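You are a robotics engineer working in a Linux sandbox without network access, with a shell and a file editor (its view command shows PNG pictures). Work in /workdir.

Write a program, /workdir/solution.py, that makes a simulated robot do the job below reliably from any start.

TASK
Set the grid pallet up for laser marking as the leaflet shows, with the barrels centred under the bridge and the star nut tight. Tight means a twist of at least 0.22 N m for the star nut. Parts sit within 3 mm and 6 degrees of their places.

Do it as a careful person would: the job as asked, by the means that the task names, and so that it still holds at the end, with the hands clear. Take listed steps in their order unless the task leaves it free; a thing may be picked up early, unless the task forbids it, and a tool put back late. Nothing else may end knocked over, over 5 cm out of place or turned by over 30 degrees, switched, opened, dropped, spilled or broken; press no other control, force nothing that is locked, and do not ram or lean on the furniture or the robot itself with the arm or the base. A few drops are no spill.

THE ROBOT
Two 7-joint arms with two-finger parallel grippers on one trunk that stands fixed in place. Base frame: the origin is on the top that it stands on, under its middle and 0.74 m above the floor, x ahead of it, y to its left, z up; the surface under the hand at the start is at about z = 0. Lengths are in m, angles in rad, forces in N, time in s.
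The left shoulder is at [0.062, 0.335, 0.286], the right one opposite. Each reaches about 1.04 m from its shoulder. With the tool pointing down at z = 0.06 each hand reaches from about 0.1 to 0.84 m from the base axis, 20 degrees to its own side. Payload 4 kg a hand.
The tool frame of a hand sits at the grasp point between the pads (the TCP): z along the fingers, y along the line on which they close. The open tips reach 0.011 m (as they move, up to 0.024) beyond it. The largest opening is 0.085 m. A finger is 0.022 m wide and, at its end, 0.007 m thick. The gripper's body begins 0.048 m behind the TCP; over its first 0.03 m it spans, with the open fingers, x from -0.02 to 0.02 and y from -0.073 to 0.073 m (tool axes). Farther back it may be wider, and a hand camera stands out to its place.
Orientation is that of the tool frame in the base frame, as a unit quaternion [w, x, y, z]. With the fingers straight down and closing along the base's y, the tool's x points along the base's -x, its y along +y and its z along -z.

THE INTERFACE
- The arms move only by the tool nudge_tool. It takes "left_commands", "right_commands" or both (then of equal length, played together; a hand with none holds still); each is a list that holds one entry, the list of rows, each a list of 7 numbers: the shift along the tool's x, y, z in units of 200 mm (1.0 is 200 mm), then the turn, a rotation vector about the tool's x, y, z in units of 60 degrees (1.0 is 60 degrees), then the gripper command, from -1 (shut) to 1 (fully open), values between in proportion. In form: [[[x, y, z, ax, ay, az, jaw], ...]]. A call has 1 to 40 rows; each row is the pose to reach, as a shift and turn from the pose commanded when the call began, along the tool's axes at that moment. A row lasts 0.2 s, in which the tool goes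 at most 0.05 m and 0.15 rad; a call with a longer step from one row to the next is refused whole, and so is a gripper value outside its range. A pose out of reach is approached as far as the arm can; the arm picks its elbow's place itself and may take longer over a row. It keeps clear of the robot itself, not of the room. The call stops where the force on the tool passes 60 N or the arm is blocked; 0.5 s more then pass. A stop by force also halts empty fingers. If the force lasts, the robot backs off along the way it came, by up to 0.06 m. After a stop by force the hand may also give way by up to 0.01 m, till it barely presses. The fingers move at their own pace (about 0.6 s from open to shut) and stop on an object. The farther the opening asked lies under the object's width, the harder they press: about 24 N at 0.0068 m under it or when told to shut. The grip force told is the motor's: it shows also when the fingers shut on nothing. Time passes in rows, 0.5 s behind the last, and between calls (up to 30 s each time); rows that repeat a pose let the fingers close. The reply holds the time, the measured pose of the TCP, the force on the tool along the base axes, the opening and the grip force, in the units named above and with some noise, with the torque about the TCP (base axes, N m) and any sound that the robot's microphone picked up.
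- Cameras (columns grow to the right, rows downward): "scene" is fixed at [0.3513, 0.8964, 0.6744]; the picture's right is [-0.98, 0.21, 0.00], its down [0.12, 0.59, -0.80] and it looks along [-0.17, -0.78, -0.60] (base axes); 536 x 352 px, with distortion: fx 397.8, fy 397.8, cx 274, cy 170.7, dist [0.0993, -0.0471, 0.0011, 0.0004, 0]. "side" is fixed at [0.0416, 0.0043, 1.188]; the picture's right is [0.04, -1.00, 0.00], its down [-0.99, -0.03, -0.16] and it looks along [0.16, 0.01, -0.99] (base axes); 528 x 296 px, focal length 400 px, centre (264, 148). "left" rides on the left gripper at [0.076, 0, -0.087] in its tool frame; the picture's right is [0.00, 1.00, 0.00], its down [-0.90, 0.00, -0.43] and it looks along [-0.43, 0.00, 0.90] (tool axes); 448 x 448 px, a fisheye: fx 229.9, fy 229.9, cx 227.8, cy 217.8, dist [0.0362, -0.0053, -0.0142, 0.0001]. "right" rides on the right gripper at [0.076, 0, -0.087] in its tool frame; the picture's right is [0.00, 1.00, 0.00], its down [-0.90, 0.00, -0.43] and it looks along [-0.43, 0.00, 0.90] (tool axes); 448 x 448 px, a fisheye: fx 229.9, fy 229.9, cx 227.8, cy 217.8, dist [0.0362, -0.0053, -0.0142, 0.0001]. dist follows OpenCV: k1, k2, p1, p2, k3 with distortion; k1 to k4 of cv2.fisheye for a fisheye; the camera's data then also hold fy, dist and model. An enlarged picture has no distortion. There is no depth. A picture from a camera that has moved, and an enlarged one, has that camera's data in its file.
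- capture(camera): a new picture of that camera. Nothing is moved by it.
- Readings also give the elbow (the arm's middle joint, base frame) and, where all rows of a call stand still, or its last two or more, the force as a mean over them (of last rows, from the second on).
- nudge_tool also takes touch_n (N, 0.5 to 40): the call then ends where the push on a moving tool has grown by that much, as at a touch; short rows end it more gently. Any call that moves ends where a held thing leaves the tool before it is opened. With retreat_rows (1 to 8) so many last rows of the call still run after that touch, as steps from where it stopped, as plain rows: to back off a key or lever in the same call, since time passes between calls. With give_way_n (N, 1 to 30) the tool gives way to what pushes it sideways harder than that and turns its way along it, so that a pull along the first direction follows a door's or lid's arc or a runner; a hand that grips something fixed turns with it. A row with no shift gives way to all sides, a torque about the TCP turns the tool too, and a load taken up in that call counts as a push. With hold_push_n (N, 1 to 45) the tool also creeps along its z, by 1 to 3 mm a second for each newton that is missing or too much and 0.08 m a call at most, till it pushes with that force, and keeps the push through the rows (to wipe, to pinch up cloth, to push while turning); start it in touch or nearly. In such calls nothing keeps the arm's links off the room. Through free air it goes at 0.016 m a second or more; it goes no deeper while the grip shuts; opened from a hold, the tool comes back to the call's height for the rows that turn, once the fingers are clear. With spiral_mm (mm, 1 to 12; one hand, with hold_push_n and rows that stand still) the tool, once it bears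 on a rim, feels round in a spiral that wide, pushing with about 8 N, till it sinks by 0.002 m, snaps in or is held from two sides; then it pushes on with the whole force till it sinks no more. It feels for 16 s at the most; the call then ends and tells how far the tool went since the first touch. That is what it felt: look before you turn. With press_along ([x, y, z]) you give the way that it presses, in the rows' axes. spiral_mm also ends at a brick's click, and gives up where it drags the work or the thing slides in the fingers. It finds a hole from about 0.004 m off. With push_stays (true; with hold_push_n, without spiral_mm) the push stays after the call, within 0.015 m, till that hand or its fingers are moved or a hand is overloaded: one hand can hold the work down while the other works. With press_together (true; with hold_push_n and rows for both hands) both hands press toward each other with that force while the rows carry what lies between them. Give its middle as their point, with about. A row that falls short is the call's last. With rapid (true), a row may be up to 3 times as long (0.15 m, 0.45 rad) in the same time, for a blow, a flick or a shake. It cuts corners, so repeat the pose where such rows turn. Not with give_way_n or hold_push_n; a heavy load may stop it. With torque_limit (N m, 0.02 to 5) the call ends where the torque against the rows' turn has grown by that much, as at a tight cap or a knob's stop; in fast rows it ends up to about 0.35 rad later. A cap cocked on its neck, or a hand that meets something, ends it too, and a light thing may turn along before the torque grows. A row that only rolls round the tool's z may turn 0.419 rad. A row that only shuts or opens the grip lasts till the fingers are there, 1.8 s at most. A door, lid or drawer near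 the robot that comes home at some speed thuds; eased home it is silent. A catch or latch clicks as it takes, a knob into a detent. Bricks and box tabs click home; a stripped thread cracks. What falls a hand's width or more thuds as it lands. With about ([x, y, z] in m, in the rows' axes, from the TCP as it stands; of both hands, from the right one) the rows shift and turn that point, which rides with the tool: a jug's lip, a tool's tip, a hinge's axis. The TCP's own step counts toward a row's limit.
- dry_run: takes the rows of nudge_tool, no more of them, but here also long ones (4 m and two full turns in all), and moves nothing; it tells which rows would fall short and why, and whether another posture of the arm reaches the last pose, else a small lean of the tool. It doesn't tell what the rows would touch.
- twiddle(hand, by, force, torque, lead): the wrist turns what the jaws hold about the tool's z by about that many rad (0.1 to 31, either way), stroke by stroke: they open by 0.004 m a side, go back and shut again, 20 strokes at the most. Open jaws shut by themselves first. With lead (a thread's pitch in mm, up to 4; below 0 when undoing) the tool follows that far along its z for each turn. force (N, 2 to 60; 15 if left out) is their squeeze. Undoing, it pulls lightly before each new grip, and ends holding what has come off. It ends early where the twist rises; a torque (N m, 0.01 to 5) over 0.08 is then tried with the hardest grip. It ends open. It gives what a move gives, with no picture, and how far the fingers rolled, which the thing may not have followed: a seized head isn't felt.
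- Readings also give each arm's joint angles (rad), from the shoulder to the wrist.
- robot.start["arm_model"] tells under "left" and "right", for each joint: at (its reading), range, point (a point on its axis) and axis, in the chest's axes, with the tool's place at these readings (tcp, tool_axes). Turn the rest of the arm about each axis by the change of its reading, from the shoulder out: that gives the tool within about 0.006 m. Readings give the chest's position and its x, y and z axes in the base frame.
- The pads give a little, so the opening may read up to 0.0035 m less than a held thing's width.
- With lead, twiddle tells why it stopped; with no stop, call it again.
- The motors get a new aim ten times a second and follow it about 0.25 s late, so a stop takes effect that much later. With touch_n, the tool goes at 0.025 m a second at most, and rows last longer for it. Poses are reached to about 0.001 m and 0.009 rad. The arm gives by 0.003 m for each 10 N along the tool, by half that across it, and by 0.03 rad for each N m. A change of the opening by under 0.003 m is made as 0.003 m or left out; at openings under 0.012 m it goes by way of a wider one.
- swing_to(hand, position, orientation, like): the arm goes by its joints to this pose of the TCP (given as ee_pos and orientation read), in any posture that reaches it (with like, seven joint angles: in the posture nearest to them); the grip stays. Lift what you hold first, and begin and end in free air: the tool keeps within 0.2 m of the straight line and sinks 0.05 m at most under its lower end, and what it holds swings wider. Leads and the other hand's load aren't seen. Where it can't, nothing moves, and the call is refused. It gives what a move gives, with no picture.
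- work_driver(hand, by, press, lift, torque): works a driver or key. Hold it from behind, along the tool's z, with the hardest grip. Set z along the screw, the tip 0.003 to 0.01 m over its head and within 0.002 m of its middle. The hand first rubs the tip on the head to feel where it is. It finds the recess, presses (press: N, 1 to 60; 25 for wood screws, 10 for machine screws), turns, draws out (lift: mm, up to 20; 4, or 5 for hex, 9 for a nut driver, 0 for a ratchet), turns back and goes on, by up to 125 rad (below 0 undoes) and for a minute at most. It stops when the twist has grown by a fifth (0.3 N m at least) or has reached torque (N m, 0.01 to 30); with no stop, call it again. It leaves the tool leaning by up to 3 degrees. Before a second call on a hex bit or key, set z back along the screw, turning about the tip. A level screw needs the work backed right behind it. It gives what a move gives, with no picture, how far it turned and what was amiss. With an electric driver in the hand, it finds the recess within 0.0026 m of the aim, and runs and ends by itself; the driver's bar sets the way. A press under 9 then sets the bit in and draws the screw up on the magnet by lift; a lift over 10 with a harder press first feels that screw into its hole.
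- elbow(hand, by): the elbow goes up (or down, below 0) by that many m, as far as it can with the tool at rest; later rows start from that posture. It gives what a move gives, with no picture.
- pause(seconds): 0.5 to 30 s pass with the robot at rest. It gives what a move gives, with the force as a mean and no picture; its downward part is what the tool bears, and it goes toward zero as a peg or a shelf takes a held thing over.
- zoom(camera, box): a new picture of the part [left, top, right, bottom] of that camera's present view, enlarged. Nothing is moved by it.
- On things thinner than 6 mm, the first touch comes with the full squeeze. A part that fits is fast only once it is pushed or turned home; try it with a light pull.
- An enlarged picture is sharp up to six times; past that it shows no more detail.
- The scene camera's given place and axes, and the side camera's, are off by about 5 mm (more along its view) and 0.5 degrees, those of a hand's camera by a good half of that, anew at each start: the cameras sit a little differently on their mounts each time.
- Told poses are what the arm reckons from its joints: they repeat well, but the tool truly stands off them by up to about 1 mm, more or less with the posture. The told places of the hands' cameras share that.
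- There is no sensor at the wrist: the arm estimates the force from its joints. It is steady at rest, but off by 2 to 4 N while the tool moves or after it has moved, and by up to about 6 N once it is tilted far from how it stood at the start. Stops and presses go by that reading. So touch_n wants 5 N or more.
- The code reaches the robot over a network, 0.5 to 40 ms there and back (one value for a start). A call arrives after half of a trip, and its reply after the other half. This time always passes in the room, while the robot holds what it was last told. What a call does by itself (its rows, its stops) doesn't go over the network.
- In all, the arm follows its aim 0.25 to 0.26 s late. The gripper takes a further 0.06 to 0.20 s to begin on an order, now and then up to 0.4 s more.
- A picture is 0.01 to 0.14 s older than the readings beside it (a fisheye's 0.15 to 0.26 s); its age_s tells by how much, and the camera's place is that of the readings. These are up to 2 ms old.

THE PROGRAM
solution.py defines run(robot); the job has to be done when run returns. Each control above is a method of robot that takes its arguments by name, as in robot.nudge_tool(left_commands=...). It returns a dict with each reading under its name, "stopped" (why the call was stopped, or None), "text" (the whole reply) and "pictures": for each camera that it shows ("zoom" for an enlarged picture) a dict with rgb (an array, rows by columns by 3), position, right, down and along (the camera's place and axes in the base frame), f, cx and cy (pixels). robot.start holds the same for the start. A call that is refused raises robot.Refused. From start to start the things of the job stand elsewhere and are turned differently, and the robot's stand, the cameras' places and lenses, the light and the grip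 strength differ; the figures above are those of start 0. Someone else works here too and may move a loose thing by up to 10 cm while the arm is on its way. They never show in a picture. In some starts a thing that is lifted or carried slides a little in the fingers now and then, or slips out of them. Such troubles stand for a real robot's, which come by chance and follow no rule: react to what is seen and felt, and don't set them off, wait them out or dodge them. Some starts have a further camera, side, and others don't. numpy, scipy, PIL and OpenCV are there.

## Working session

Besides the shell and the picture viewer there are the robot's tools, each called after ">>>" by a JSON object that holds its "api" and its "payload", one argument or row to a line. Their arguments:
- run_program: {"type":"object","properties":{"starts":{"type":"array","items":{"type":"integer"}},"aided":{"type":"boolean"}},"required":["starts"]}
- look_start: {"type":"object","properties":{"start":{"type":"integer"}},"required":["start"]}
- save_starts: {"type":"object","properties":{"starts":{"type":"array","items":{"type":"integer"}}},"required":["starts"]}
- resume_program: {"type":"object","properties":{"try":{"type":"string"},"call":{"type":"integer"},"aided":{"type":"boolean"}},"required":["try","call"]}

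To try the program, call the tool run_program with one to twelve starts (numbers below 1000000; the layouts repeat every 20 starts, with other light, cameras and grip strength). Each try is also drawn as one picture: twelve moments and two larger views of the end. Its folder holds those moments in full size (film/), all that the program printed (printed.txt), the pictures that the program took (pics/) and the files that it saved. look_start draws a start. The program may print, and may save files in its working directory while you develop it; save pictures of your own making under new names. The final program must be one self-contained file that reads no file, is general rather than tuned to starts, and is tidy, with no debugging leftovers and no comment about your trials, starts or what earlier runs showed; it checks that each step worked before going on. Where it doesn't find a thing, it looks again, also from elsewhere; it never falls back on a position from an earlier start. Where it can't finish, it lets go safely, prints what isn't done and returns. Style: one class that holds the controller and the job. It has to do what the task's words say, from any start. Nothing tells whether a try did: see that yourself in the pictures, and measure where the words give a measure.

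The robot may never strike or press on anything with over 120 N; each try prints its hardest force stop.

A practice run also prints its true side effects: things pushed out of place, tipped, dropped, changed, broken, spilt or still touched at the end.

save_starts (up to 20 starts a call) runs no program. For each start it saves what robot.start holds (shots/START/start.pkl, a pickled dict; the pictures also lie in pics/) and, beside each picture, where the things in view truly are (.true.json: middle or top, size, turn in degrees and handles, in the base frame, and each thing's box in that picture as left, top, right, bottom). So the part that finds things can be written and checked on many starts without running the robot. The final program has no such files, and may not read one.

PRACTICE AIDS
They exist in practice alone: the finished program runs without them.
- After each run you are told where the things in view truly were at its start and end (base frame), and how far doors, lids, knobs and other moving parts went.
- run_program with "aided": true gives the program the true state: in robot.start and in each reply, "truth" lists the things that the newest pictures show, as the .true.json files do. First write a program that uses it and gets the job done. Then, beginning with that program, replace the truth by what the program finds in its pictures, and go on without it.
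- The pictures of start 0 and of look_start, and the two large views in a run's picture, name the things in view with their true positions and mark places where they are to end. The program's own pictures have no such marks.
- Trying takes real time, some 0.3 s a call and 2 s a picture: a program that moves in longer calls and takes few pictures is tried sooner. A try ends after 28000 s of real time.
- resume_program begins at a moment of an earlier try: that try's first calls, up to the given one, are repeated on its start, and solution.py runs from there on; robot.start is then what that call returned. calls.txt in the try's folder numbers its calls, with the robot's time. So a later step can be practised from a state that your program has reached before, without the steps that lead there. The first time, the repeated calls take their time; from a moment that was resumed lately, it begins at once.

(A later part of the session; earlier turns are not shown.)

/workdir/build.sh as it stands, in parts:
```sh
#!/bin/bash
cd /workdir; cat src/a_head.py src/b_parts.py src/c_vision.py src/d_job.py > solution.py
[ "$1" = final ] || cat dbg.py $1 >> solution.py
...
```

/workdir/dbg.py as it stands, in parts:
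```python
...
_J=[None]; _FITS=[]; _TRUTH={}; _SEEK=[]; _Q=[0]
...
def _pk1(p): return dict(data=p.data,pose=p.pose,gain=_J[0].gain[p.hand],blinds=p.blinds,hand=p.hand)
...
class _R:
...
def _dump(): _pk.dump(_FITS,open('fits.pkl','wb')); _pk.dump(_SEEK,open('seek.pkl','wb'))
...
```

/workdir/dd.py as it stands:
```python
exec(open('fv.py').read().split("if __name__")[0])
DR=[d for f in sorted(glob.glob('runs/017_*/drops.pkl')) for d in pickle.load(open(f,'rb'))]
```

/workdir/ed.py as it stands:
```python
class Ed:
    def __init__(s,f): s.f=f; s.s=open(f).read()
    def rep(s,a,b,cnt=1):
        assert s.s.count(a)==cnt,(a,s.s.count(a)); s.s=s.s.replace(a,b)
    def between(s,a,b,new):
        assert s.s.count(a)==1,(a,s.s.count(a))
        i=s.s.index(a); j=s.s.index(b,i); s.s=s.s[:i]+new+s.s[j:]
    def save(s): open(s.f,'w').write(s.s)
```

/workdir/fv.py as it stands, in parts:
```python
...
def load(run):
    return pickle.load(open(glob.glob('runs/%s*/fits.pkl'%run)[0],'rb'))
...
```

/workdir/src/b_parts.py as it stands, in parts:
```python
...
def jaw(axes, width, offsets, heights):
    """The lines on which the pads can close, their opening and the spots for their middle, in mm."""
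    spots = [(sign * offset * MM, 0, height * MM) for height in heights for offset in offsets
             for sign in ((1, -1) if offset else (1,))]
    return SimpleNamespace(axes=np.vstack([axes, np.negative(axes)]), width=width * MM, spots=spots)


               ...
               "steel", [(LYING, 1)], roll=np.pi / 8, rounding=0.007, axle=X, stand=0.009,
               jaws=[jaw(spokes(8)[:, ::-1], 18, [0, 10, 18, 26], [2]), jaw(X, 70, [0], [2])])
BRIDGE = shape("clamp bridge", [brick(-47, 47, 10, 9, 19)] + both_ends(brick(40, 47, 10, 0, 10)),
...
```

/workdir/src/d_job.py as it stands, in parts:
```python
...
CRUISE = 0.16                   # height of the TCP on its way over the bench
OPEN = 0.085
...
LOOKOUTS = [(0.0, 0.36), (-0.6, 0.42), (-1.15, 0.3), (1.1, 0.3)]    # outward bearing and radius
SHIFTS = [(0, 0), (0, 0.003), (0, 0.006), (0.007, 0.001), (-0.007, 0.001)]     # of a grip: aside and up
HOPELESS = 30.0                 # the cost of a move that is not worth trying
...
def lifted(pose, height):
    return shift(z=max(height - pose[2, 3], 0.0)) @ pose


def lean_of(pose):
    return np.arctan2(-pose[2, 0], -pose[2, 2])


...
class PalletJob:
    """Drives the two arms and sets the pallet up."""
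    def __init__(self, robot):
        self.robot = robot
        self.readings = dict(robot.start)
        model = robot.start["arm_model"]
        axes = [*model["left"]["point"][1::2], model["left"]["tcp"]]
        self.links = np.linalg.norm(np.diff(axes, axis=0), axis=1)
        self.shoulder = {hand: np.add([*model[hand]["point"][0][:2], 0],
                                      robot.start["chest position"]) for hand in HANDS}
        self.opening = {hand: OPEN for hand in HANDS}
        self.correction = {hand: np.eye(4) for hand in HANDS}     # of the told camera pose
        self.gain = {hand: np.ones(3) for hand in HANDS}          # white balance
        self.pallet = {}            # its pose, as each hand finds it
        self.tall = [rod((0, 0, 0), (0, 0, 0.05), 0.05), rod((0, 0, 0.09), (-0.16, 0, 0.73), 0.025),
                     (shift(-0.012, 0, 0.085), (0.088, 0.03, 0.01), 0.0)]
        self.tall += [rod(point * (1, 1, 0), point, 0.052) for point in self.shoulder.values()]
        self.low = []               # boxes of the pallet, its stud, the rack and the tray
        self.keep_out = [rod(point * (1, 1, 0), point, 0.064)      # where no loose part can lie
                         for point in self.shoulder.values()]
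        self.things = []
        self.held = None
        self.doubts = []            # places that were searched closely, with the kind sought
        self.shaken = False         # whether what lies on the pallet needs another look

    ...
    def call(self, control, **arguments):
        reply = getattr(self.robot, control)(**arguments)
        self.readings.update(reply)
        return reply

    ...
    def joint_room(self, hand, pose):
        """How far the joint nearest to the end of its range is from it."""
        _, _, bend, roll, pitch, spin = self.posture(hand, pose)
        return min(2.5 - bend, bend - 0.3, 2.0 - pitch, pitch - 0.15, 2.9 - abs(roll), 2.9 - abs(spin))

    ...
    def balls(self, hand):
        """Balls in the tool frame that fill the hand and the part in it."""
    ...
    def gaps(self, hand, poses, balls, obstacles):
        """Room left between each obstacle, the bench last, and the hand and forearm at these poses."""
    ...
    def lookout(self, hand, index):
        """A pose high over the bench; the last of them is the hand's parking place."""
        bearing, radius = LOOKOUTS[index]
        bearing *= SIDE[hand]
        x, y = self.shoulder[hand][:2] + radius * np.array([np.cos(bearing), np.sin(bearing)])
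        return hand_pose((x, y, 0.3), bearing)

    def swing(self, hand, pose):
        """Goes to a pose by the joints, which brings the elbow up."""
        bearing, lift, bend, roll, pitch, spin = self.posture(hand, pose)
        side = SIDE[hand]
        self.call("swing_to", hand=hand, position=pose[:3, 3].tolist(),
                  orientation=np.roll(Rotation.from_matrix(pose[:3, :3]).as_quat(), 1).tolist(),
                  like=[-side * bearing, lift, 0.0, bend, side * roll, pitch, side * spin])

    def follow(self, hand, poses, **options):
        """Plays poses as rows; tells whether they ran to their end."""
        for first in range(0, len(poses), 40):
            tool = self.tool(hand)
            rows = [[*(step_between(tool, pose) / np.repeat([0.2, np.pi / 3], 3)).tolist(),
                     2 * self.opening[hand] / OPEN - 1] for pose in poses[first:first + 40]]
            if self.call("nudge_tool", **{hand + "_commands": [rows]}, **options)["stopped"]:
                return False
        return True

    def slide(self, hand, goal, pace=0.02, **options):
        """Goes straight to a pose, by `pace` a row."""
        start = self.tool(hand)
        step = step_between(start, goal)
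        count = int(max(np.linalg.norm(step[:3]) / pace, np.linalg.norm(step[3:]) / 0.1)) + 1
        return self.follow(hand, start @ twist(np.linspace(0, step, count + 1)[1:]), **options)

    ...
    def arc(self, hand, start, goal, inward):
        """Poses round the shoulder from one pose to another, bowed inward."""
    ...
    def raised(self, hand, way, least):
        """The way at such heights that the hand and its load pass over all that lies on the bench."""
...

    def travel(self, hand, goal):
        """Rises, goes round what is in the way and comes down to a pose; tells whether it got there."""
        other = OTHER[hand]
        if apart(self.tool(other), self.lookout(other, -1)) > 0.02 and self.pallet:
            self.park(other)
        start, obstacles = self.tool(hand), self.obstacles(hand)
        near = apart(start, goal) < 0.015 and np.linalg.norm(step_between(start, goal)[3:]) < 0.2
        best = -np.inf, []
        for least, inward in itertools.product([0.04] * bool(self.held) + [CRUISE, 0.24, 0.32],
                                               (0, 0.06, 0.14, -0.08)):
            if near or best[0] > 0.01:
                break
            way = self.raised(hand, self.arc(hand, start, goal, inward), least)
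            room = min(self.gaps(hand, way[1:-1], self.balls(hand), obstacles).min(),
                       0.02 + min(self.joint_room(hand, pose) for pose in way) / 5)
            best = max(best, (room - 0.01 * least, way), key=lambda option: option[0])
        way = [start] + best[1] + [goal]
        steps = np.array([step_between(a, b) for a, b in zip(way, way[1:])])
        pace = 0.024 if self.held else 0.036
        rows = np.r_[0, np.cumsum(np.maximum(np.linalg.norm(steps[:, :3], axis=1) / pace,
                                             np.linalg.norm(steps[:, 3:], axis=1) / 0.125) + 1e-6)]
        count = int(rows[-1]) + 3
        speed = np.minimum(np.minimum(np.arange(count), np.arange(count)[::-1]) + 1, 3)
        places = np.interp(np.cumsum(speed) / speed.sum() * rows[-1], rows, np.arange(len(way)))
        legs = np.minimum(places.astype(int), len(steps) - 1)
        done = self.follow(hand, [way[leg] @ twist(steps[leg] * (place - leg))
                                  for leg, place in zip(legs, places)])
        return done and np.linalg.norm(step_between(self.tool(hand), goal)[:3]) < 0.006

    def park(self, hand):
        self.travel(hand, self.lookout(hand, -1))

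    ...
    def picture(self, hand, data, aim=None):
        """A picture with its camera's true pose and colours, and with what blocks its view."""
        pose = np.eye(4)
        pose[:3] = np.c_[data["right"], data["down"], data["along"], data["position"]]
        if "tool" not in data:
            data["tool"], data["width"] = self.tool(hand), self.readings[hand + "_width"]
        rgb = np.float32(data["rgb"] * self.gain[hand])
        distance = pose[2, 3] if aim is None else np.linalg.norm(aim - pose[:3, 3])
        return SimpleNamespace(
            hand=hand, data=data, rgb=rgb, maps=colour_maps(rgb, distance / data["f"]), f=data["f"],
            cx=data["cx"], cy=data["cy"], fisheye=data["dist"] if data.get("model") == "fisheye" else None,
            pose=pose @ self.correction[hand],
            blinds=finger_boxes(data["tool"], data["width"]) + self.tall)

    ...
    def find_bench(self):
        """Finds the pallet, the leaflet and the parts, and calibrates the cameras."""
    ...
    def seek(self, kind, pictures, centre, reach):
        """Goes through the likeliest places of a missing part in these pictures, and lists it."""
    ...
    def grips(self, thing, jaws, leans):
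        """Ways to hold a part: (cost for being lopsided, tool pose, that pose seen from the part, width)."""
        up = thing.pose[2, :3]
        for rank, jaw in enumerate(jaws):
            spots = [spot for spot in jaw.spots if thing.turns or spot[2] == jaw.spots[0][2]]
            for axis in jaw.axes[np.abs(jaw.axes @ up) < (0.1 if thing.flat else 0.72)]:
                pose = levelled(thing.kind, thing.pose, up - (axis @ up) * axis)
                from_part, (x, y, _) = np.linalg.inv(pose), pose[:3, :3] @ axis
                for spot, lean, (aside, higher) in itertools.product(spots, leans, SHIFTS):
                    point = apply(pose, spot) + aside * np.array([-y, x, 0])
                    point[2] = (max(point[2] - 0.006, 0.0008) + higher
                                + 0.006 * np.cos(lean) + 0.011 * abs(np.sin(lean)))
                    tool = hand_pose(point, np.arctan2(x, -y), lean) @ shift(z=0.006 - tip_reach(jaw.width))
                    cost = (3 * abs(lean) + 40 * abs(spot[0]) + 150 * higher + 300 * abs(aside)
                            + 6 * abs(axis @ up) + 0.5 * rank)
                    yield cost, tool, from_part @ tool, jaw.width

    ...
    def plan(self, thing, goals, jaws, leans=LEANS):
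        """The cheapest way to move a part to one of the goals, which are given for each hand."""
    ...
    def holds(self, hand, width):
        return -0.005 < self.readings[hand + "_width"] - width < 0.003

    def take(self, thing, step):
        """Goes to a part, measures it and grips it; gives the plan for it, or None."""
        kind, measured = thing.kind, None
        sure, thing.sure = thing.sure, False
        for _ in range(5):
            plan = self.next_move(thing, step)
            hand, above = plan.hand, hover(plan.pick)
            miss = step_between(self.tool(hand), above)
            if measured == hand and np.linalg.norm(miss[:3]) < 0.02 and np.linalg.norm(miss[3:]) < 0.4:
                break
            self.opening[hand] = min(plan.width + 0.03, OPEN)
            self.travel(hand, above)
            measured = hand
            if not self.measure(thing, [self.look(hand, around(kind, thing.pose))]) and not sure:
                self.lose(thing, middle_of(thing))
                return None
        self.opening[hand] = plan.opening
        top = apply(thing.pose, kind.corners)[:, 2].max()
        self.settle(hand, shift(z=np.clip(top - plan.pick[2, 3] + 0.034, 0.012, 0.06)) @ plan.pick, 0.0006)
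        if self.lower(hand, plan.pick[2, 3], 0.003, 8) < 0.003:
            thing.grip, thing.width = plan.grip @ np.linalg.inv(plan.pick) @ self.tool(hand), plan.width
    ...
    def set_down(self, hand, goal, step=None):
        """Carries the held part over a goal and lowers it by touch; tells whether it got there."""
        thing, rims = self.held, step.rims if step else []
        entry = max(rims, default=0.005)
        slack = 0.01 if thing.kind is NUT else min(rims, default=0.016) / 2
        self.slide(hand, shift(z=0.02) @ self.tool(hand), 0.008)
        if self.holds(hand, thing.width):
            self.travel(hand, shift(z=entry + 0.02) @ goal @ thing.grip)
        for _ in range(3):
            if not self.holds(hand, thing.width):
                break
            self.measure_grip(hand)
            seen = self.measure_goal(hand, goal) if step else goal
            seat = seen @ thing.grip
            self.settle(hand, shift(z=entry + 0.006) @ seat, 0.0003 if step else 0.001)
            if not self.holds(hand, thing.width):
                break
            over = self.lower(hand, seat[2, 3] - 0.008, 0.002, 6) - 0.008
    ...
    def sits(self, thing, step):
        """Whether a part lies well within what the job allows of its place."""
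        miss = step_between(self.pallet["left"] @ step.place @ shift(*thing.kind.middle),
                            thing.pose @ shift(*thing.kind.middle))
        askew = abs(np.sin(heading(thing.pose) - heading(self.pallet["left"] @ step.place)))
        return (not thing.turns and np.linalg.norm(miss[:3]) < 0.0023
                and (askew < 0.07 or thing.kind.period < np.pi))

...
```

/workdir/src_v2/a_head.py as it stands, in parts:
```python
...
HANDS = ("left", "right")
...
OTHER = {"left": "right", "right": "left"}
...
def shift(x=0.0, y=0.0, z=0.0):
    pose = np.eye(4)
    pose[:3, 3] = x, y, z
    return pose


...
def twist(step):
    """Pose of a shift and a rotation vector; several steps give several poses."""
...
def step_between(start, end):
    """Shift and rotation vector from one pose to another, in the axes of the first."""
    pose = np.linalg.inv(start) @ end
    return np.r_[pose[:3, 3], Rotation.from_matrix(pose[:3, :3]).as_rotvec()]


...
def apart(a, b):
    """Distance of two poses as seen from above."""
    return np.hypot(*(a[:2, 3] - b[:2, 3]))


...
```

```bash
cd /workdir && cp -r src src_v3 && python3 - <<'E'
from ed import Ed
e=Ed('src/d_job.py')
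# 1 camera pose
e.rep('''        pose = np.eye(4)
        pose[:3] = np.c_[data["right"], data["down"], data["along"], data["position"]]
        if "tool" not in data:
            data["tool"], data["width"] = self.tool(hand), self.readings[hand + "_width"]
''','''        if "tool" not in data:
            data["tool"], data["width"] = self.tool(hand), self.readings[hand + "_width"]
        pose, tcp = np.eye(4), data["tool"][:3, 3]
        pose[:3, :3] = np.c_[data["right"], data["down"], data["along"]]
        sight = self.sight.setdefault(hand, (tcp - data["position"]) @ pose[:3, :3])
        pose[:3, 3] = tcp - pose[:3, :3] @ sight
''')
e.rep('''        self.correction = {hand: np.eye(4) for hand in HANDS}     # of the told camera pose
''','''        self.sight = {}             # the TCP in the axes of each hand's camera
        self.correction = {hand: np.eye(4) for hand in HANDS}     # of the told camera pose
''')
# 2 grips
e.rep('(0, 0.003), (0, 0.006), (0.007','(0, 0.002), (0, 0.006), (0.007')
e.rep('''        up = thing.pose[2, :3]
''','''        up = thing.pose[2, :3]
        shifts = [(aside, higher) for aside, higher in SHIFTS if higher < 0.003 or not thing.kind.rounding]
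''')
e.rep('itertools.product(spots, leans, SHIFTS)','itertools.product(spots, leans, shifts)')
# 3 travel
e.between('    def follow(self','    def slide(self','''    def follow(self, hand, poses, **options):
        """Plays poses as rows; tells whether they ran to their end."""
        for first in range(0, len(poses), 40):
            tool, batch = self.tool(hand), poses[first:first + 40]
            rows = [[*(step_between(tool, pose) / np.repeat([0.2, np.pi / 3], 3)).tolist(),
                     2 * self.opening[hand] / OPEN - 1] for pose in batch]
            stopped = self.call("nudge_tool", **{hand + "_commands": [rows]}, **options)["stopped"]
            if stopped or not close_to(self.tool(hand), batch[-1], 0.006, 0.05):
                return False
        return True

''')
e.between('    def travel(self','    def park(self','''    def route(self, hand, goal, floors):
        """The way to a pose, no lower than one of these heights, that leaves room enough."""
        start, obstacles, best = self.tool(hand), self.obstacles(hand), (-np.inf, [])
        for least, inward in itertools.product(floors, (0, 0.06, 0.14, -0.08)):
            if best[0] > 0.01 or close_to(lifted(start, 1), lifted(goal, 1), 0.015, 0.2):
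                break
            way = self.raised(hand, self.arc(hand, start, goal, inward), least)
            room = min(self.gaps(hand, way[1:-1], self.balls(hand), obstacles).min(),
                       0.02 + min(self.joint_room(hand, pose) for pose in way) / 5)
            best = max(best, (room - 0.01 * least, way), key=lambda option: option[0])
        return [start, *best[1], goal]

    def travel(self, hand, goal):
        """Rises, goes round what is in the way and comes down to a pose; tells whether it got there.

        Where the arm falls short, it backs off and tries a higher way, at last by its joints.
        """
        other = OTHER[hand]
        if apart(self.tool(other), self.lookout(other, -1)) > 0.02 and self.pallet:
            self.park(other)
        pace = 0.024 if self.held else 0.036
        for attempt, floors in enumerate(([0.04] * bool(self.held) + [CRUISE, 0.24, 0.32], [0.24, 0.32], [0.3])):
            if attempt:
                self.slide(hand, lifted(self.tool(hand) @ shift(z=-0.03), 0.2))
            if attempt == 2:
                self.swing(hand, lifted(goal, 0.3))
            if self.follow(hand, paced(self.route(hand, goal, floors), pace)):
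                return True
            if self.held and not self.holds(hand, self.held.width):
                break
        return False

''')
e.rep('''def lean_of(pose):''','''def close_to(a, b, distance, angle):
    step = step_between(a, b)
    return np.linalg.norm(step[:3]) < distance and np.linalg.norm(step[3:]) < angle


def paced(way, pace):
    """Poses along a way, at most `pace` apart, and closer together at both ends."""
    steps = np.array([step_between(a, b) for a, b in zip(way, way[1:])])
    rows = np.r_[0, np.cumsum(np.maximum(np.linalg.norm(steps[:, :3], axis=1) / pace,
                                         np.linalg.norm(steps[:, 3:], axis=1) / 0.125) + 1e-6)]
    count = int(rows[-1]) + 3
    speed = np.minimum(np.minimum(np.arange(count), np.arange(count)[::-1]) + 1, 3)
    places = np.interp(np.cumsum(speed) / speed.sum() * rows[-1], rows, np.arange(len(way)))
    legs = np.minimum(places.astype(int), len(steps) - 1)
    return [way[leg] @ twist(steps[leg] * (place - leg)) for leg, place in zip(legs, places)]


def lean_of(pose):''')
e.rep('''            miss = step_between(self.tool(hand), above)
            if measured == hand and np.linalg.norm(miss[:3]) < 0.02 and np.linalg.norm(miss[3:]) < 0.4:
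                break
            self.opening[hand] = min(plan.width + 0.03, OPEN)
            self.travel(hand, above)
''','''            if measured == hand and close_to(self.tool(hand), above, 0.02, 0.4):
                break
            self.opening[hand] = min(plan.width + 0.03, OPEN)
            if not self.travel(hand, above):
                return None
''')
e.rep('''        if self.holds(hand, thing.width):
            self.travel(hand, shift(z=entry + 0.02) @ goal @ thing.grip)
        for _ in range(3):
''','''        if not (self.holds(hand, thing.width) and self.travel(hand, shift(z=entry + 0.02) @ goal @ thing.grip)):
            return False
        for _ in range(3):
''')
# 4 sits
e.rep('''        return (not thing.turns and np.linalg.norm(miss[:3]) < 0.0023
''','''        return (not thing.turns and np.hypot(*miss[:2]) < 0.0023 and abs(miss[2]) < 0.004
''')
e.save()
e=Ed('src/b_parts.py')
e.rep('[0, 10, 18, 26], [2]), jaw(X, 70, [0], [2])','[0, 10, 18, 26], [0]), jaw(X, 70, [0], [0])')
e.save()
E
cat > x_survey.py <<'E'

def run(robot):
    j=PalletJob(_R(robot)); _J[0]=j
    lr=PalletJob.look_round; out={}
    def look_round(s):
        p=lr(s); out['pics']=p; return p
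    PalletJob.look_round=look_round
    j.find_bench()
    pics=[j.picture(p.hand,p.data) for p in out['pics']]
    _pk.dump(dict(pics=[_pk1(p) for p in pics],truth=robot.start['truth'],centre=j.centre,low=j.low,out=j.keep_out,tall=j.tall,pallet=j.pallet,things=[(t.kind.name,t.pose) for t in j.things],start={k:v for k,v in robot.start.items() if k!='truth'}),open('sv.pkl','wb'))
    _dump()
E
./build.sh x_survey.py; python3 -c "
import pickle;print(pickle.load(open('runs/018_start50/seek.pkl','rb'))[0]['truth'][:3])"; ls shots | head -30
```

```text
1485 solution.py
[{'name': 'locating pin', 'centre': [0.39, 0.0, 0.023], 'size': [0.012, 0.012, 0.03], 'yaw': 164.0, 'tilt': 0, 'foot_top_z': [0.008, 0.038]}, {'name': 'locating pin', 'centre': [0.31, 0.16, 0.023], 'size': [0.012, 0.012, 0.03], 'yaw': -177.0, 'tilt': 0, 'foot_top_z': [0.008, 0.038]}, {'name': 'locating pin', 'centre': [0.31, 0.08, 0.023], 'size': [0.012, 0.012, 0.03], 'yaw': -130.0, 'tilt': 0, 'foot_top_z': [0.008, 0.038]}]
0
1
10
11
12
13
14
15
16
17
18
19
2
3
4
5
6
7
8
9
```

```bash
cd /workdir && ls runs/ | tr '\n' ' '; ls runs/*/sv.pkl; cat vs.py; cat vt.py
```

```text
002_start0 003_start0 004_start0 005_start0 006_start0 007_start3 008_start20 008_start21 008_start22 008_start24 008_start26 008_start29 008_start31 008_start32 008_start34 008_start35 008_start37 008_start38 009_start0 010_start0 011_start0 012_start0 013_start1 013_start16 013_start5 014_start1 014_start16 015_start1 015_start16 016_start2 016_start4 016_start6 016_start7 016_start8 016_start9 017_start0 017_start14 017_start16 017_start2 017_start4 017_start8 018_start46 018_start47 018_start49 018_start50 runs/007_start3/sv.pkl
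runs/008_start20/sv.pkl
runs/008_start21/sv.pkl
runs/008_start22/sv.pkl
runs/008_start24/sv.pkl
runs/008_start26/sv.pkl
runs/008_start29/sv.pkl
runs/008_start31/sv.pkl
runs/008_start32/sv.pkl
runs/008_start34/sv.pkl
runs/008_start35/sv.pkl
runs/008_start37/sv.pkl
runs/008_start38/sv.pkl
exec(open('/workdir/dd.py').read())
def steelmap(p):
    rgb=p.rgb; m=p.maps; pixel=p.pose[2,3]/p.f
    total=cv2.GaussianBlur(rgb,(0,0),0.6).sum(2)+20
    scale=max(0.0011/pixel,1.0)
    slope=scale*ndimage.gaussian_gradient_magnitude(np.log(total),0.9*scale)
    grey=np.clip(1-m['red']-m['blue']-m['yellow']-m['mat'],0,1)
    calm=(slope<0.022)&(m['metal']>0.5)
    lab,n=ndimage.label(calm); area=np.bincount(lab.ravel())*pixel**2
    face=(area[lab]>4e-4)&calm
    face=ndimage.distance_transform_edt(~face)<2.0*scale
    out=m['metal']*~face
    return np.float32(out)
if __name__=='__main__':
    ims=[]
    for i in map(int,sys.argv[1:]):
        d=DR[i]
        for z in d['wide'][:1]+d['zoom'][1:2]:
            p=pic_of(z); q=project(p,np.array(d['true']['centre']))
            for im in (np.uint8(np.clip(p.rgb,0,255)),np.uint8(np.dstack([steelmap(p)]*3)*255)):
                ims.append(cv2.resize(cv2.getRectSubPix(im,(110,110),tuple(q)) if p.fisheye is not None else im,(150,150),interpolation=cv2.INTER_AREA))
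    tile(ims,8)
import pickle,glob,time,sys
exec(open('src/a_head.py').read()+open('src/b_parts.py').read()+open('src/c_vision.py').read())
from PIL import Image
from ortho import tile
np.set_printoptions(precision=2,suppress=True,linewidth=170)
def mk(p,C=np.eye(4),gain=1):
    T=np.eye(4); T[:3]=np.c_[p['right'],p['down'],p['along'],p['position']]
    rgb=np.float32(p['rgb']*gain)
    return SimpleNamespace(rgb=rgb,pose=T@C,f=p['f'],cx=p['cx'],cy=p['cy'],fisheye=p['dist'] if p.get('model')=='fisheye' else None,tool=p['tool'],width=p.get('width',0.085),maps=colour_maps(rgb,T[2,3]/p["f"]),hand=p['hand'],blinds=finger_boxes(p['tool'],p.get('width',0.085)))
def draw(pic,kind,pose,txt='',s=1):
    im=cv2.resize(np.uint8(np.clip(pic.rgb,0,255)),None,fx=s,fy=s,interpolation=cv2.INTER_CUBIC)
    pts,n=outline(pic,kind,pose)
    for q in project(pic,apply(pose,pts)): cv2.circle(im,tuple(np.int32(((q+0.5)*s-0.5)*16)),10,(255,0,255),-1,cv2.LINE_AA,4)
    cv2.putText(im,txt,(3,14),0,0.5,(255,255,0)); return im
def calib(pics,pal):
    obs=[]
    H=np.c_[GRID*MM,np.full(24,TOP)]
    for p in pics:
        T,sh=fit(p,PALLET,pal,pal,(0.014,0.014,0,0,0,0.06),(0.02,0.02,0.02,0.03,0.03,0.1))
        obs.append((p,apply(np.linalg.inv(p.pose)@T,H),sh))
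    def res(x):
        P=apply(shift(x[6],x[7])@turn('z',x[8]),H); out=[]
        for p,c,_ in obs:
            T=p.pose@twist(x[:6]); d=c@T[:3,:3].T
            out.append((T[:3,3]+d*((TOP-T[2,3])/d[:,2:])-P)[:,:2].ravel()/MM)
        return np.r_[np.concatenate(out),x[:3]/0.004,x[3:6]/0.006]
    s=least_squares(res,np.r_[np.zeros(6),pal[:2,3],0],x_scale=1e-3)
    p=pics[0]; g=np.median(colour_at(p,apply(pal,H+[0.02,0.02,0])),axis=0)
    return twist(s.x[:6]),s.x,s.fun.std(),[o[2] for o in obs],g.mean()/g
```

>>> {"api": "run_program", "payload": {
  "starts": [100,101,102,103,104,105,106,107,108,109],
  "aided": true
}}

```text
start 100: the program ran to its end; ended at 100 s after 51 calls; force stops 0; side effects: none; picture: runs/019_start100/film.png
truly, at the start (base frame, m): locating pin middle [0.221, 0.047, 0.015], turned -160.0 degrees; locating pin middle [0.436, 0.275, 0.015], turned 73.0 degrees; locating pin middle [0.163, 0.281, 0.015], turned 158.0 degrees; locating pin middle [0.208, 0.235, 0.015], turned 168.0 degrees; sensor barrel middle [0.29, -0.347, 0.018], turned -90.0 degrees; sensor barrel middle [0.29, -0.399, 0.018], turned -90.0 degrees; plate nest middle [0.236, 0.137, 0.013], turned -140.0 degrees; vee block middle [0.378, 0.402, 0.014], turned -146.0 degrees; blank tag middle [0.293, -0.259, 0.016], turned -87.0 degrees; clamp bridge middle [0.457, -0.39, 0.01], turned -16.0 degrees; star nut middle [0.146, -0.192, 0.013], turned 39.0 degrees; leaflet middle [0.608, -0.025, 0.133], turned -92.0 degrees
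truly, at the end (base frame, m): locating pin middle [0.221, 0.047, 0.015], turned -160.0 degrees; locating pin middle [0.436, 0.275, 0.015], turned 73.0 degrees; locating pin middle [0.163, 0.281, 0.015], turned 158.0 degrees; locating pin middle [0.208, 0.235, 0.015], turned 168.0 degrees; sensor barrel middle [0.29, -0.347, 0.018], turned -90.0 degrees; sensor barrel middle [0.29, -0.399, 0.018], turned -90.0 degrees; plate nest middle [0.236, 0.137, 0.013], turned -140.0 degrees; vee block middle [0.378, 0.402, 0.014], turned -146.0 degrees; blank tag middle [0.293, -0.259, 0.016], turned -87.0 degrees; clamp bridge middle [0.457, -0.39, 0.01], turned -16.0 degrees; star nut middle [0.146, -0.192, 0.013], turned 39.0 degrees; leaflet middle [0.608, -0.025, 0.133], turned -92.0 degrees

start 101: the program ran to its end; ended at 101 s after 51 calls; force stops 0; side effects: none; picture: runs/019_start101/film.png
truly, at the start (base frame, m): locating pin middle [0.206, 0.264, 0.015], turned -1.0 degrees; locating pin middle [0.143, 0.051, 0.015], turned -96.0 degrees; locating pin middle [0.235, 0.11, 0.015], turned -45.0 degrees; locating pin middle [0.344, 0.23, 0.015], turned -105.0 degrees; sensor barrel middle [0.29, -0.347, 0.018], turned -90.0 degrees; sensor barrel middle [0.29, -0.399, 0.018], turned -90.0 degrees; plate nest middle [0.4, 0.477, 0.013], turned 84.0 degrees; vee block middle [0.478, 0.333, 0.014], turned 25.0 degrees; blank tag middle [0.29, -0.253, 0.016], turned -90.0 degrees; clamp bridge middle [0.21, -0.1, 0.01], turned -99.0 degrees; star nut middle [0.515, -0.38, 0.013], turned 163.0 degrees; leaflet middle [0.606, 0.023, 0.133], turned -84.0 degrees
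truly, at the end (base frame, m): locating pin middle [0.206, 0.264, 0.015], turned -1.0 degrees; locating pin middle [0.143, 0.051, 0.015], turned -96.0 degrees; locating pin middle [0.235, 0.11, 0.015], turned -45.0 degrees; locating pin middle [0.344, 0.23, 0.015], turned -105.0 degrees; sensor barrel middle [0.29, -0.347, 0.018], turned -90.0 degrees; sensor barrel middle [0.29, -0.399, 0.018], turned -90.0 degrees; plate nest middle [0.4, 0.477, 0.013], turned 84.0 degrees; vee block middle [0.478, 0.333, 0.014], turned 25.0 degrees; blank tag middle [0.29, -0.253, 0.016], turned -90.0 degrees; clamp bridge middle [0.21, -0.1, 0.01], turned -99.0 degrees; star nut middle [0.515, -0.38, 0.013], turned 163.0 degrees; leaflet middle [0.606, 0.023, 0.133], turned -84.0 degrees

start 102: the program ran to its end; ended at 103 s after 51 calls; force stops 0; side effects: none; picture: runs/019_start102/film.png
truly, at the start (base frame, m): locating pin middle [0.259, 0.314, 0.015], turned 152.0 degrees; locating pin middle [0.158, 0.28, 0.015], turned -84.0 degrees; locating pin middle [0.1, 0.041, 0.015], turned 85.0 degrees; locating pin middle [0.423, 0.021, 0.015], turned -77.0 degrees; sensor barrel middle [0.24, -0.397, 0.018], turned -90.0 degrees; sensor barrel middle [0.24, -0.449, 0.018], turned -90.0 degrees; plate nest middle [0.354, 0.176, 0.013], turned -64.0 degrees; vee block middle [0.485, 0.318, 0.014], turned -168.0 degrees; blank tag middle [0.235, -0.313, 0.016], turned -91.0 degrees; clamp bridge middle [0.354, -0.513, 0.01], turned -48.0 degrees; star nut middle [0.257, -0.567, 0.013], turned 76.0 degrees; leaflet middle [0.562, -0.078, 0.133], turned -92.0 degrees
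truly, at the end (base frame, m): locating pin middle [0.259, 0.314, 0.015], turned 152.0 degrees; locating pin middle [0.158, 0.28, 0.015], turned -84.0 degrees; locating pin middle [0.1, 0.041, 0.015], turned 85.0 degrees; locating pin middle [0.423, 0.021, 0.015], turned -77.0 degrees; sensor barrel middle [0.24, -0.397, 0.018], turned -90.0 degrees; sensor barrel middle [0.24, -0.449, 0.018], turned -90.0 degrees; plate nest middle [0.354, 0.176, 0.013], turned -64.0 degrees; vee block middle [0.485, 0.318, 0.014], turned -168.0 degrees; blank tag middle [0.235, -0.313, 0.016], turned -91.0 degrees; clamp bridge middle [0.354, -0.513, 0.01], turned -48.0 degrees; star nut middle [0.257, -0.567, 0.013], turned 76.0 degrees; leaflet middle [0.562, -0.078, 0.133], turned -92.0 degrees

start 103: the program ran to its end; ended at 103 s after 51 calls; force stops 0; side effects: none; picture: runs/019_start103/film.png
truly, at the start (base frame, m): locating pin middle [0.383, 0.249, 0.015], turned -160.0 degrees; locating pin middle [0.119, 0.452, 0.015], turned -119.0 degrees; locating pin middle [0.307, 0.509, 0.015], turned -27.0 degrees; locating pin middle [0.259, 0.319, 0.015], turned 68.0 degrees; sensor barrel middle [0.24, -0.297, 0.018], turned -90.0 degrees; sensor barrel middle [0.24, -0.349, 0.018], turned -90.0 degrees; plate nest middle [0.501, 0.417, 0.013], turned 51.0 degrees; vee block middle [0.009, 0.179, 0.014], turned 130.0 degrees; blank tag middle [0.243, -0.203, 0.016], turned -93.0 degrees; clamp bridge middle [0.463, -0.279, 0.01], turned -66.0 degrees; star nut middle [0.397, -0.184, 0.013], turned -143.0 degrees; leaflet middle [0.547, 0.018, 0.133], turned -87.0 degrees
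truly, at the end (base frame, m): locating pin middle [0.383, 0.249, 0.015], turned -160.0 degrees; locating pin middle [0.119, 0.452, 0.015], turned -119.0 degrees; locating pin middle [0.307, 0.509, 0.015], turned -27.0 degrees; locating pin middle [0.259, 0.319, 0.015], turned 68.0 degrees; sensor barrel middle [0.24, -0.297, 0.018], turned -90.0 degrees; sensor barrel middle [0.24, -0.349, 0.018], turned -90.0 degrees; plate nest middle [0.501, 0.417, 0.013], turned 51.0 degrees; vee block middle [0.009, 0.179, 0.014], turned 130.0 degrees; blank tag middle [0.243, -0.203, 0.016], turned -93.0 degrees; clamp bridge middle [0.463, -0.279, 0.01], turned -66.0 degrees; star nut middle [0.397, -0.184, 0.013], turned -143.0 degrees; leaflet middle [0.547, 0.018, 0.133], turned -87.0 degrees

start 104: the program ran to its end; ended at 100 s after 51 calls; force stops 0; side effects: none; picture: runs/019_start104/film.png
truly, at the start (base frame, m): locating pin middle [0.273, 0.055, 0.015], turned -17.0 degrees; locating pin middle [0.422, 0.149, 0.015], turned 48.0 degrees; locating pin middle [0.421, 0.111, 0.015], turned -90.0 degrees; locating pin middle [0.202, 0.06, 0.015], turned 31.0 degrees; sensor barrel middle [0.29, -0.447, 0.018], turned -90.0 degrees; sensor barrel middle [0.29, -0.499, 0.018], turned -90.0 degrees; plate nest middle [0.371, 0.287, 0.013], turned -167.0 degrees; vee block middle [0.068, 0.188, 0.014], turned 15.0 degrees; blank tag middle [0.286, -0.359, 0.016], turned -89.0 degrees; clamp bridge middle [0.488, -0.356, 0.01], turned 19.0 degrees; star nut middle [0.077, -0.133, 0.013], turned -111.0 degrees; leaflet middle [0.563, -0.011, 0.133], turned -89.0 degrees
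truly, at the end (base frame, m): locating pin middle [0.273, 0.055, 0.015], turned -17.0 degrees; locating pin middle [0.422, 0.149, 0.015], turned 48.0 degrees; locating pin middle [0.421, 0.111, 0.015], turned -90.0 degrees; locating pin middle [0.202, 0.06, 0.015], turned 31.0 degrees; sensor barrel middle [0.29, -0.447, 0.018], turned -90.0 degrees; sensor barrel middle [0.29, -0.499, 0.018], turned -90.0 degrees; plate nest middle [0.371, 0.287, 0.013], turned -167.0 degrees; vee block middle [0.068, 0.188, 0.014], turned 15.0 degrees; blank tag middle [0.286, -0.359, 0.016], turned -89.0 degrees; clamp bridge middle [0.488, -0.356, 0.01], turned 19.0 degrees; star nut middle [0.077, -0.133, 0.013], turned -111.0 degrees; leaflet middle [0.563, -0.011, 0.133], turned -89.0 degrees

start 105: the program ran to its end; ended at 101 s after 51 calls; force stops 0; side effects: none; picture: runs/019_start105/film.png
truly, at the start (base frame, m): locating pin middle [0.159, 0.211, 0.015], turned 159.0 degrees; locating pin middle [0.423, 0.171, 0.015], turned -138.0 degrees; locating pin middle [0.208, 0.379, 0.015], turned -129.0 degrees; locating pin middle [0.161, 0.122, 0.015], turned -19.0 degrees; sensor barrel middle [0.29, -0.347, 0.018], turned -90.0 degrees; sensor barrel middle [0.29, -0.399, 0.018], turned -90.0 degrees; plate nest middle [0.331, 0.253, 0.013], turned -106.0 degrees; vee block middle [0.47, 0.288, 0.014], turned -56.0 degrees; blank tag middle [0.289, -0.261, 0.016], turned -88.0 degrees; clamp bridge middle [0.192, -0.469, 0.01], turned -40.0 degrees; star nut middle [0.418, -0.25, 0.013], turned 52.0 degrees; leaflet middle [0.62, -0.057, 0.133], turned -91.0 degrees
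truly, at the end (base frame, m): locating pin middle [0.159, 0.211, 0.015], turned 159.0 degrees; locating pin middle [0.423, 0.171, 0.015], turned -138.0 degrees; locating pin middle [0.208, 0.379, 0.015], turned -129.0 degrees; locating pin middle [0.161, 0.122, 0.015], turned -19.0 degrees; sensor barrel middle [0.29, -0.347, 0.018], turned -90.0 degrees; sensor barrel middle [0.29, -0.399, 0.018], turned -90.0 degrees; plate nest middle [0.331, 0.253, 0.013], turned -106.0 degrees; vee block middle [0.47, 0.288, 0.014], turned -56.0 degrees; blank tag middle [0.289, -0.261, 0.016], turned -88.0 degrees; clamp bridge middle [0.192, -0.469, 0.01], turned -40.0 degrees; star nut middle [0.418, -0.25, 0.013], turned 52.0 degrees; leaflet middle [0.62, -0.057, 0.133], turned -91.0 degrees

start 106: the program ran to its end; ended at 102 s after 51 calls; force stops 0; side effects: none; picture: runs/019_start106/film.png
truly, at the start (base frame, m): locating pin middle [0.092, 0.254, 0.015], turned 105.0 degrees; locating pin middle [0.186, 0.164, 0.015], turned -37.0 degrees; locating pin middle [0.343, 0.235, 0.015], turned 97.0 degrees; locating pin middle [0.263, 0.138, 0.015], turned -45.0 degrees; sensor barrel middle [0.29, -0.297, 0.018], turned -90.0 degrees; sensor barrel middle [0.29, -0.349, 0.018], turned -90.0 degrees; plate nest middle [0.2, 0.501, 0.013], turned -142.0 degrees; vee block middle [0.445, 0.262, 0.014], turned -120.0 degrees; blank tag middle [0.29, -0.203, 0.016], turned -90.0 degrees; clamp bridge middle [0.457, -0.204, 0.01], turned 76.0 degrees; star nut middle [0.389, -0.38, 0.013], turned -62.0 degrees; leaflet middle [0.614, 0.02, 0.133], turned -90.0 degrees
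truly, at the end (base frame, m): locating pin middle [0.092, 0.254, 0.015], turned 105.0 degrees; locating pin middle [0.186, 0.164, 0.015], turned -37.0 degrees; locating pin middle [0.343, 0.235, 0.015], turned 97.0 degrees; locating pin middle [0.263, 0.138, 0.015], turned -45.0 degrees; sensor barrel middle [0.29, -0.297, 0.018], turned -90.0 degrees; sensor barrel middle [0.29, -0.349, 0.018], turned -90.0 degrees; plate nest middle [0.2, 0.501, 0.013], turned -142.0 degrees; vee block middle [0.445, 0.262, 0.014], turned -120.0 degrees; blank tag middle [0.29, -0.203, 0.016], turned -90.0 degrees; clamp bridge middle [0.457, -0.204, 0.01], turned 76.0 degrees; star nut middle [0.389, -0.38, 0.013], turned -62.0 degrees; leaflet middle [0.614, 0.02, 0.133], turned -90.0 degrees

start 107: the program ran to its end; ended at 101 s after 51 calls; force stops 0; side effects: none; picture: runs/019_start107/film.png
truly, at the start (base frame, m): locating pin middle [0.309, 0.173, 0.015], turned 19.0 degrees; locating pin middle [0.137, 0.354, 0.015], turned 156.0 degrees; locating pin middle [0.334, 0.264, 0.015], turned 72.0 degrees; locating pin middle [0.259, 0.153, 0.015], turned -112.0 degrees; sensor barrel middle [0.29, -0.347, 0.018], turned -90.0 degrees; sensor barrel middle [0.29, -0.399, 0.018], turned -90.0 degrees; plate nest middle [0.39, 0.321, 0.013], turned 88.0 degrees; vee block middle [0.555, 0.308, 0.014], turned -80.0 degrees; blank tag middle [0.29, -0.253, 0.016], turned -90.0 degrees; clamp bridge middle [0.454, -0.431, 0.01], turned -13.0 degrees; star nut middle [0.179, -0.264, 0.013], turned 17.0 degrees; leaflet middle [0.583, -0.064, 0.133], turned -102.0 degrees
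truly, at the end (base frame, m): locating pin middle [0.309, 0.173, 0.015], turned 19.0 degrees; locating pin middle [0.137, 0.354, 0.015], turned 156.0 degrees; locating pin middle [0.334, 0.264, 0.015], turned 72.0 degrees; locating pin middle [0.259, 0.153, 0.015], turned -112.0 degrees; sensor barrel middle [0.29, -0.347, 0.018], turned -90.0 degrees; sensor barrel middle [0.29, -0.399, 0.018], turned -90.0 degrees; plate nest middle [0.39, 0.321, 0.013], turned 88.0 degrees; vee block middle [0.555, 0.308, 0.014], turned -80.0 degrees; blank tag middle [0.29, -0.253, 0.016], turned -90.0 degrees; clamp bridge middle [0.454, -0.431, 0.01], turned -13.0 degrees; star nut middle [0.179, -0.264, 0.013], turned 17.0 degrees; leaflet middle [0.583, -0.064, 0.133], turned -102.0 degrees

start 108: the program ran to its end; ended at 101 s after 51 calls; force stops 0; side effects: none; picture: runs/019_start108/film.png
truly, at the start (base frame, m): locating pin middle [0.404, 0.279, 0.015], turned 91.0 degrees; locating pin middle [0.2, 0.188, 0.015], turned -125.0 degrees; locating pin middle [0.377, 0.33, 0.015], turned 127.0 degrees; locating pin middle [0.233, 0.055, 0.015], turned 163.0 degrees; sensor barrel middle [0.29, -0.247, 0.018], turned -90.0 degrees; sensor barrel middle [0.29, -0.299, 0.018], turned -90.0 degrees; plate nest middle [0.457, 0.421, 0.013], turned 122.0 degrees; vee block middle [0.596, 0.422, 0.014], turned 70.0 degrees; blank tag middle [0.29, -0.153, 0.016], turned -90.0 degrees; clamp bridge middle [0.232, -0.03, 0.01], turned 130.0 degrees; star nut middle [0.107, -0.218, 0.013], turned 82.0 degrees; leaflet middle [0.597, 0.021, 0.133], turned -92.0 degrees
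truly, at the end (base frame, m): locating pin middle [0.404, 0.279, 0.015], turned 91.0 degrees; locating pin middle [0.2, 0.188, 0.015], turned -125.0 degrees; locating pin middle [0.377, 0.33, 0.015], turned 127.0 degrees; locating pin middle [0.233, 0.055, 0.015], turned 163.0 degrees; sensor barrel middle [0.29, -0.247, 0.018], turned -90.0 degrees; sensor barrel middle [0.29, -0.299, 0.018], turned -90.0 degrees; plate nest middle [0.457, 0.421, 0.013], turned 122.0 degrees; vee block middle [0.596, 0.422, 0.014], turned 70.0 degrees; blank tag middle [0.29, -0.153, 0.016], turned -90.0 degrees; clamp bridge middle [0.232, -0.03, 0.01], turned 130.0 degrees; star nut middle [0.107, -0.218, 0.013], turned 82.0 degrees; leaflet middle [0.597, 0.021, 0.133], turned -92.0 degrees

start 109: the program ran to its end; ended at 101 s after 51 calls; force stops 0; side effects: none; picture: runs/019_start109/film.png
truly, at the start (base frame, m): locating pin middle [0.14, 0.352, 0.015], turned -58.0 degrees; locating pin middle [0.224, 0.116, 0.015], turned 49.0 degrees; locating pin middle [0.219, 0.231, 0.015], turned -36.0 degrees; locating pin middle [0.101, 0.197, 0.015], turned -116.0 degrees; sensor barrel middle [0.29, -0.347, 0.018], turned -90.0 degrees; sensor barrel middle [0.29, -0.399, 0.018], turned -90.0 degrees; plate nest middle [0.354, 0.217, 0.013], turned -71.0 degrees; vee block middle [0.391, 0.396, 0.014], turned -145.0 degrees; blank tag middle [0.29, -0.253, 0.016], turned -90.0 degrees; clamp bridge middle [0.349, -0.149, 0.011], turned -2.0 degrees; star nut middle [0.151, -0.138, 0.013], turned -136.0 degrees; leaflet middle [0.569, 0.066, 0.133], turned -92.0 degrees
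truly, at the end (base frame, m): locating pin middle [0.14, 0.352, 0.015], turned -58.0 degrees; locating pin middle [0.224, 0.116, 0.015], turned 49.0 degrees; locating pin middle [0.219, 0.231, 0.015], turned -36.0 degrees; locating pin middle [0.101, 0.197, 0.015], turned -116.0 degrees; sensor barrel middle [0.29, -0.347, 0.018], turned -90.0 degrees; sensor barrel middle [0.29, -0.399, 0.018], turned -90.0 degrees; plate nest middle [0.354, 0.217, 0.013], turned -71.0 degrees; vee block middle [0.391, 0.396, 0.014], turned -145.0 degrees; blank tag middle [0.29, -0.253, 0.016], turned -90.0 degrees; clamp bridge middle [0.349, -0.149, 0.011], turned -2.0 degrees; star nut middle [0.151, -0.138, 0.013], turned -136.0 degrees; leaflet middle [0.569, 0.066, 0.133], turned -92.0 degrees
```

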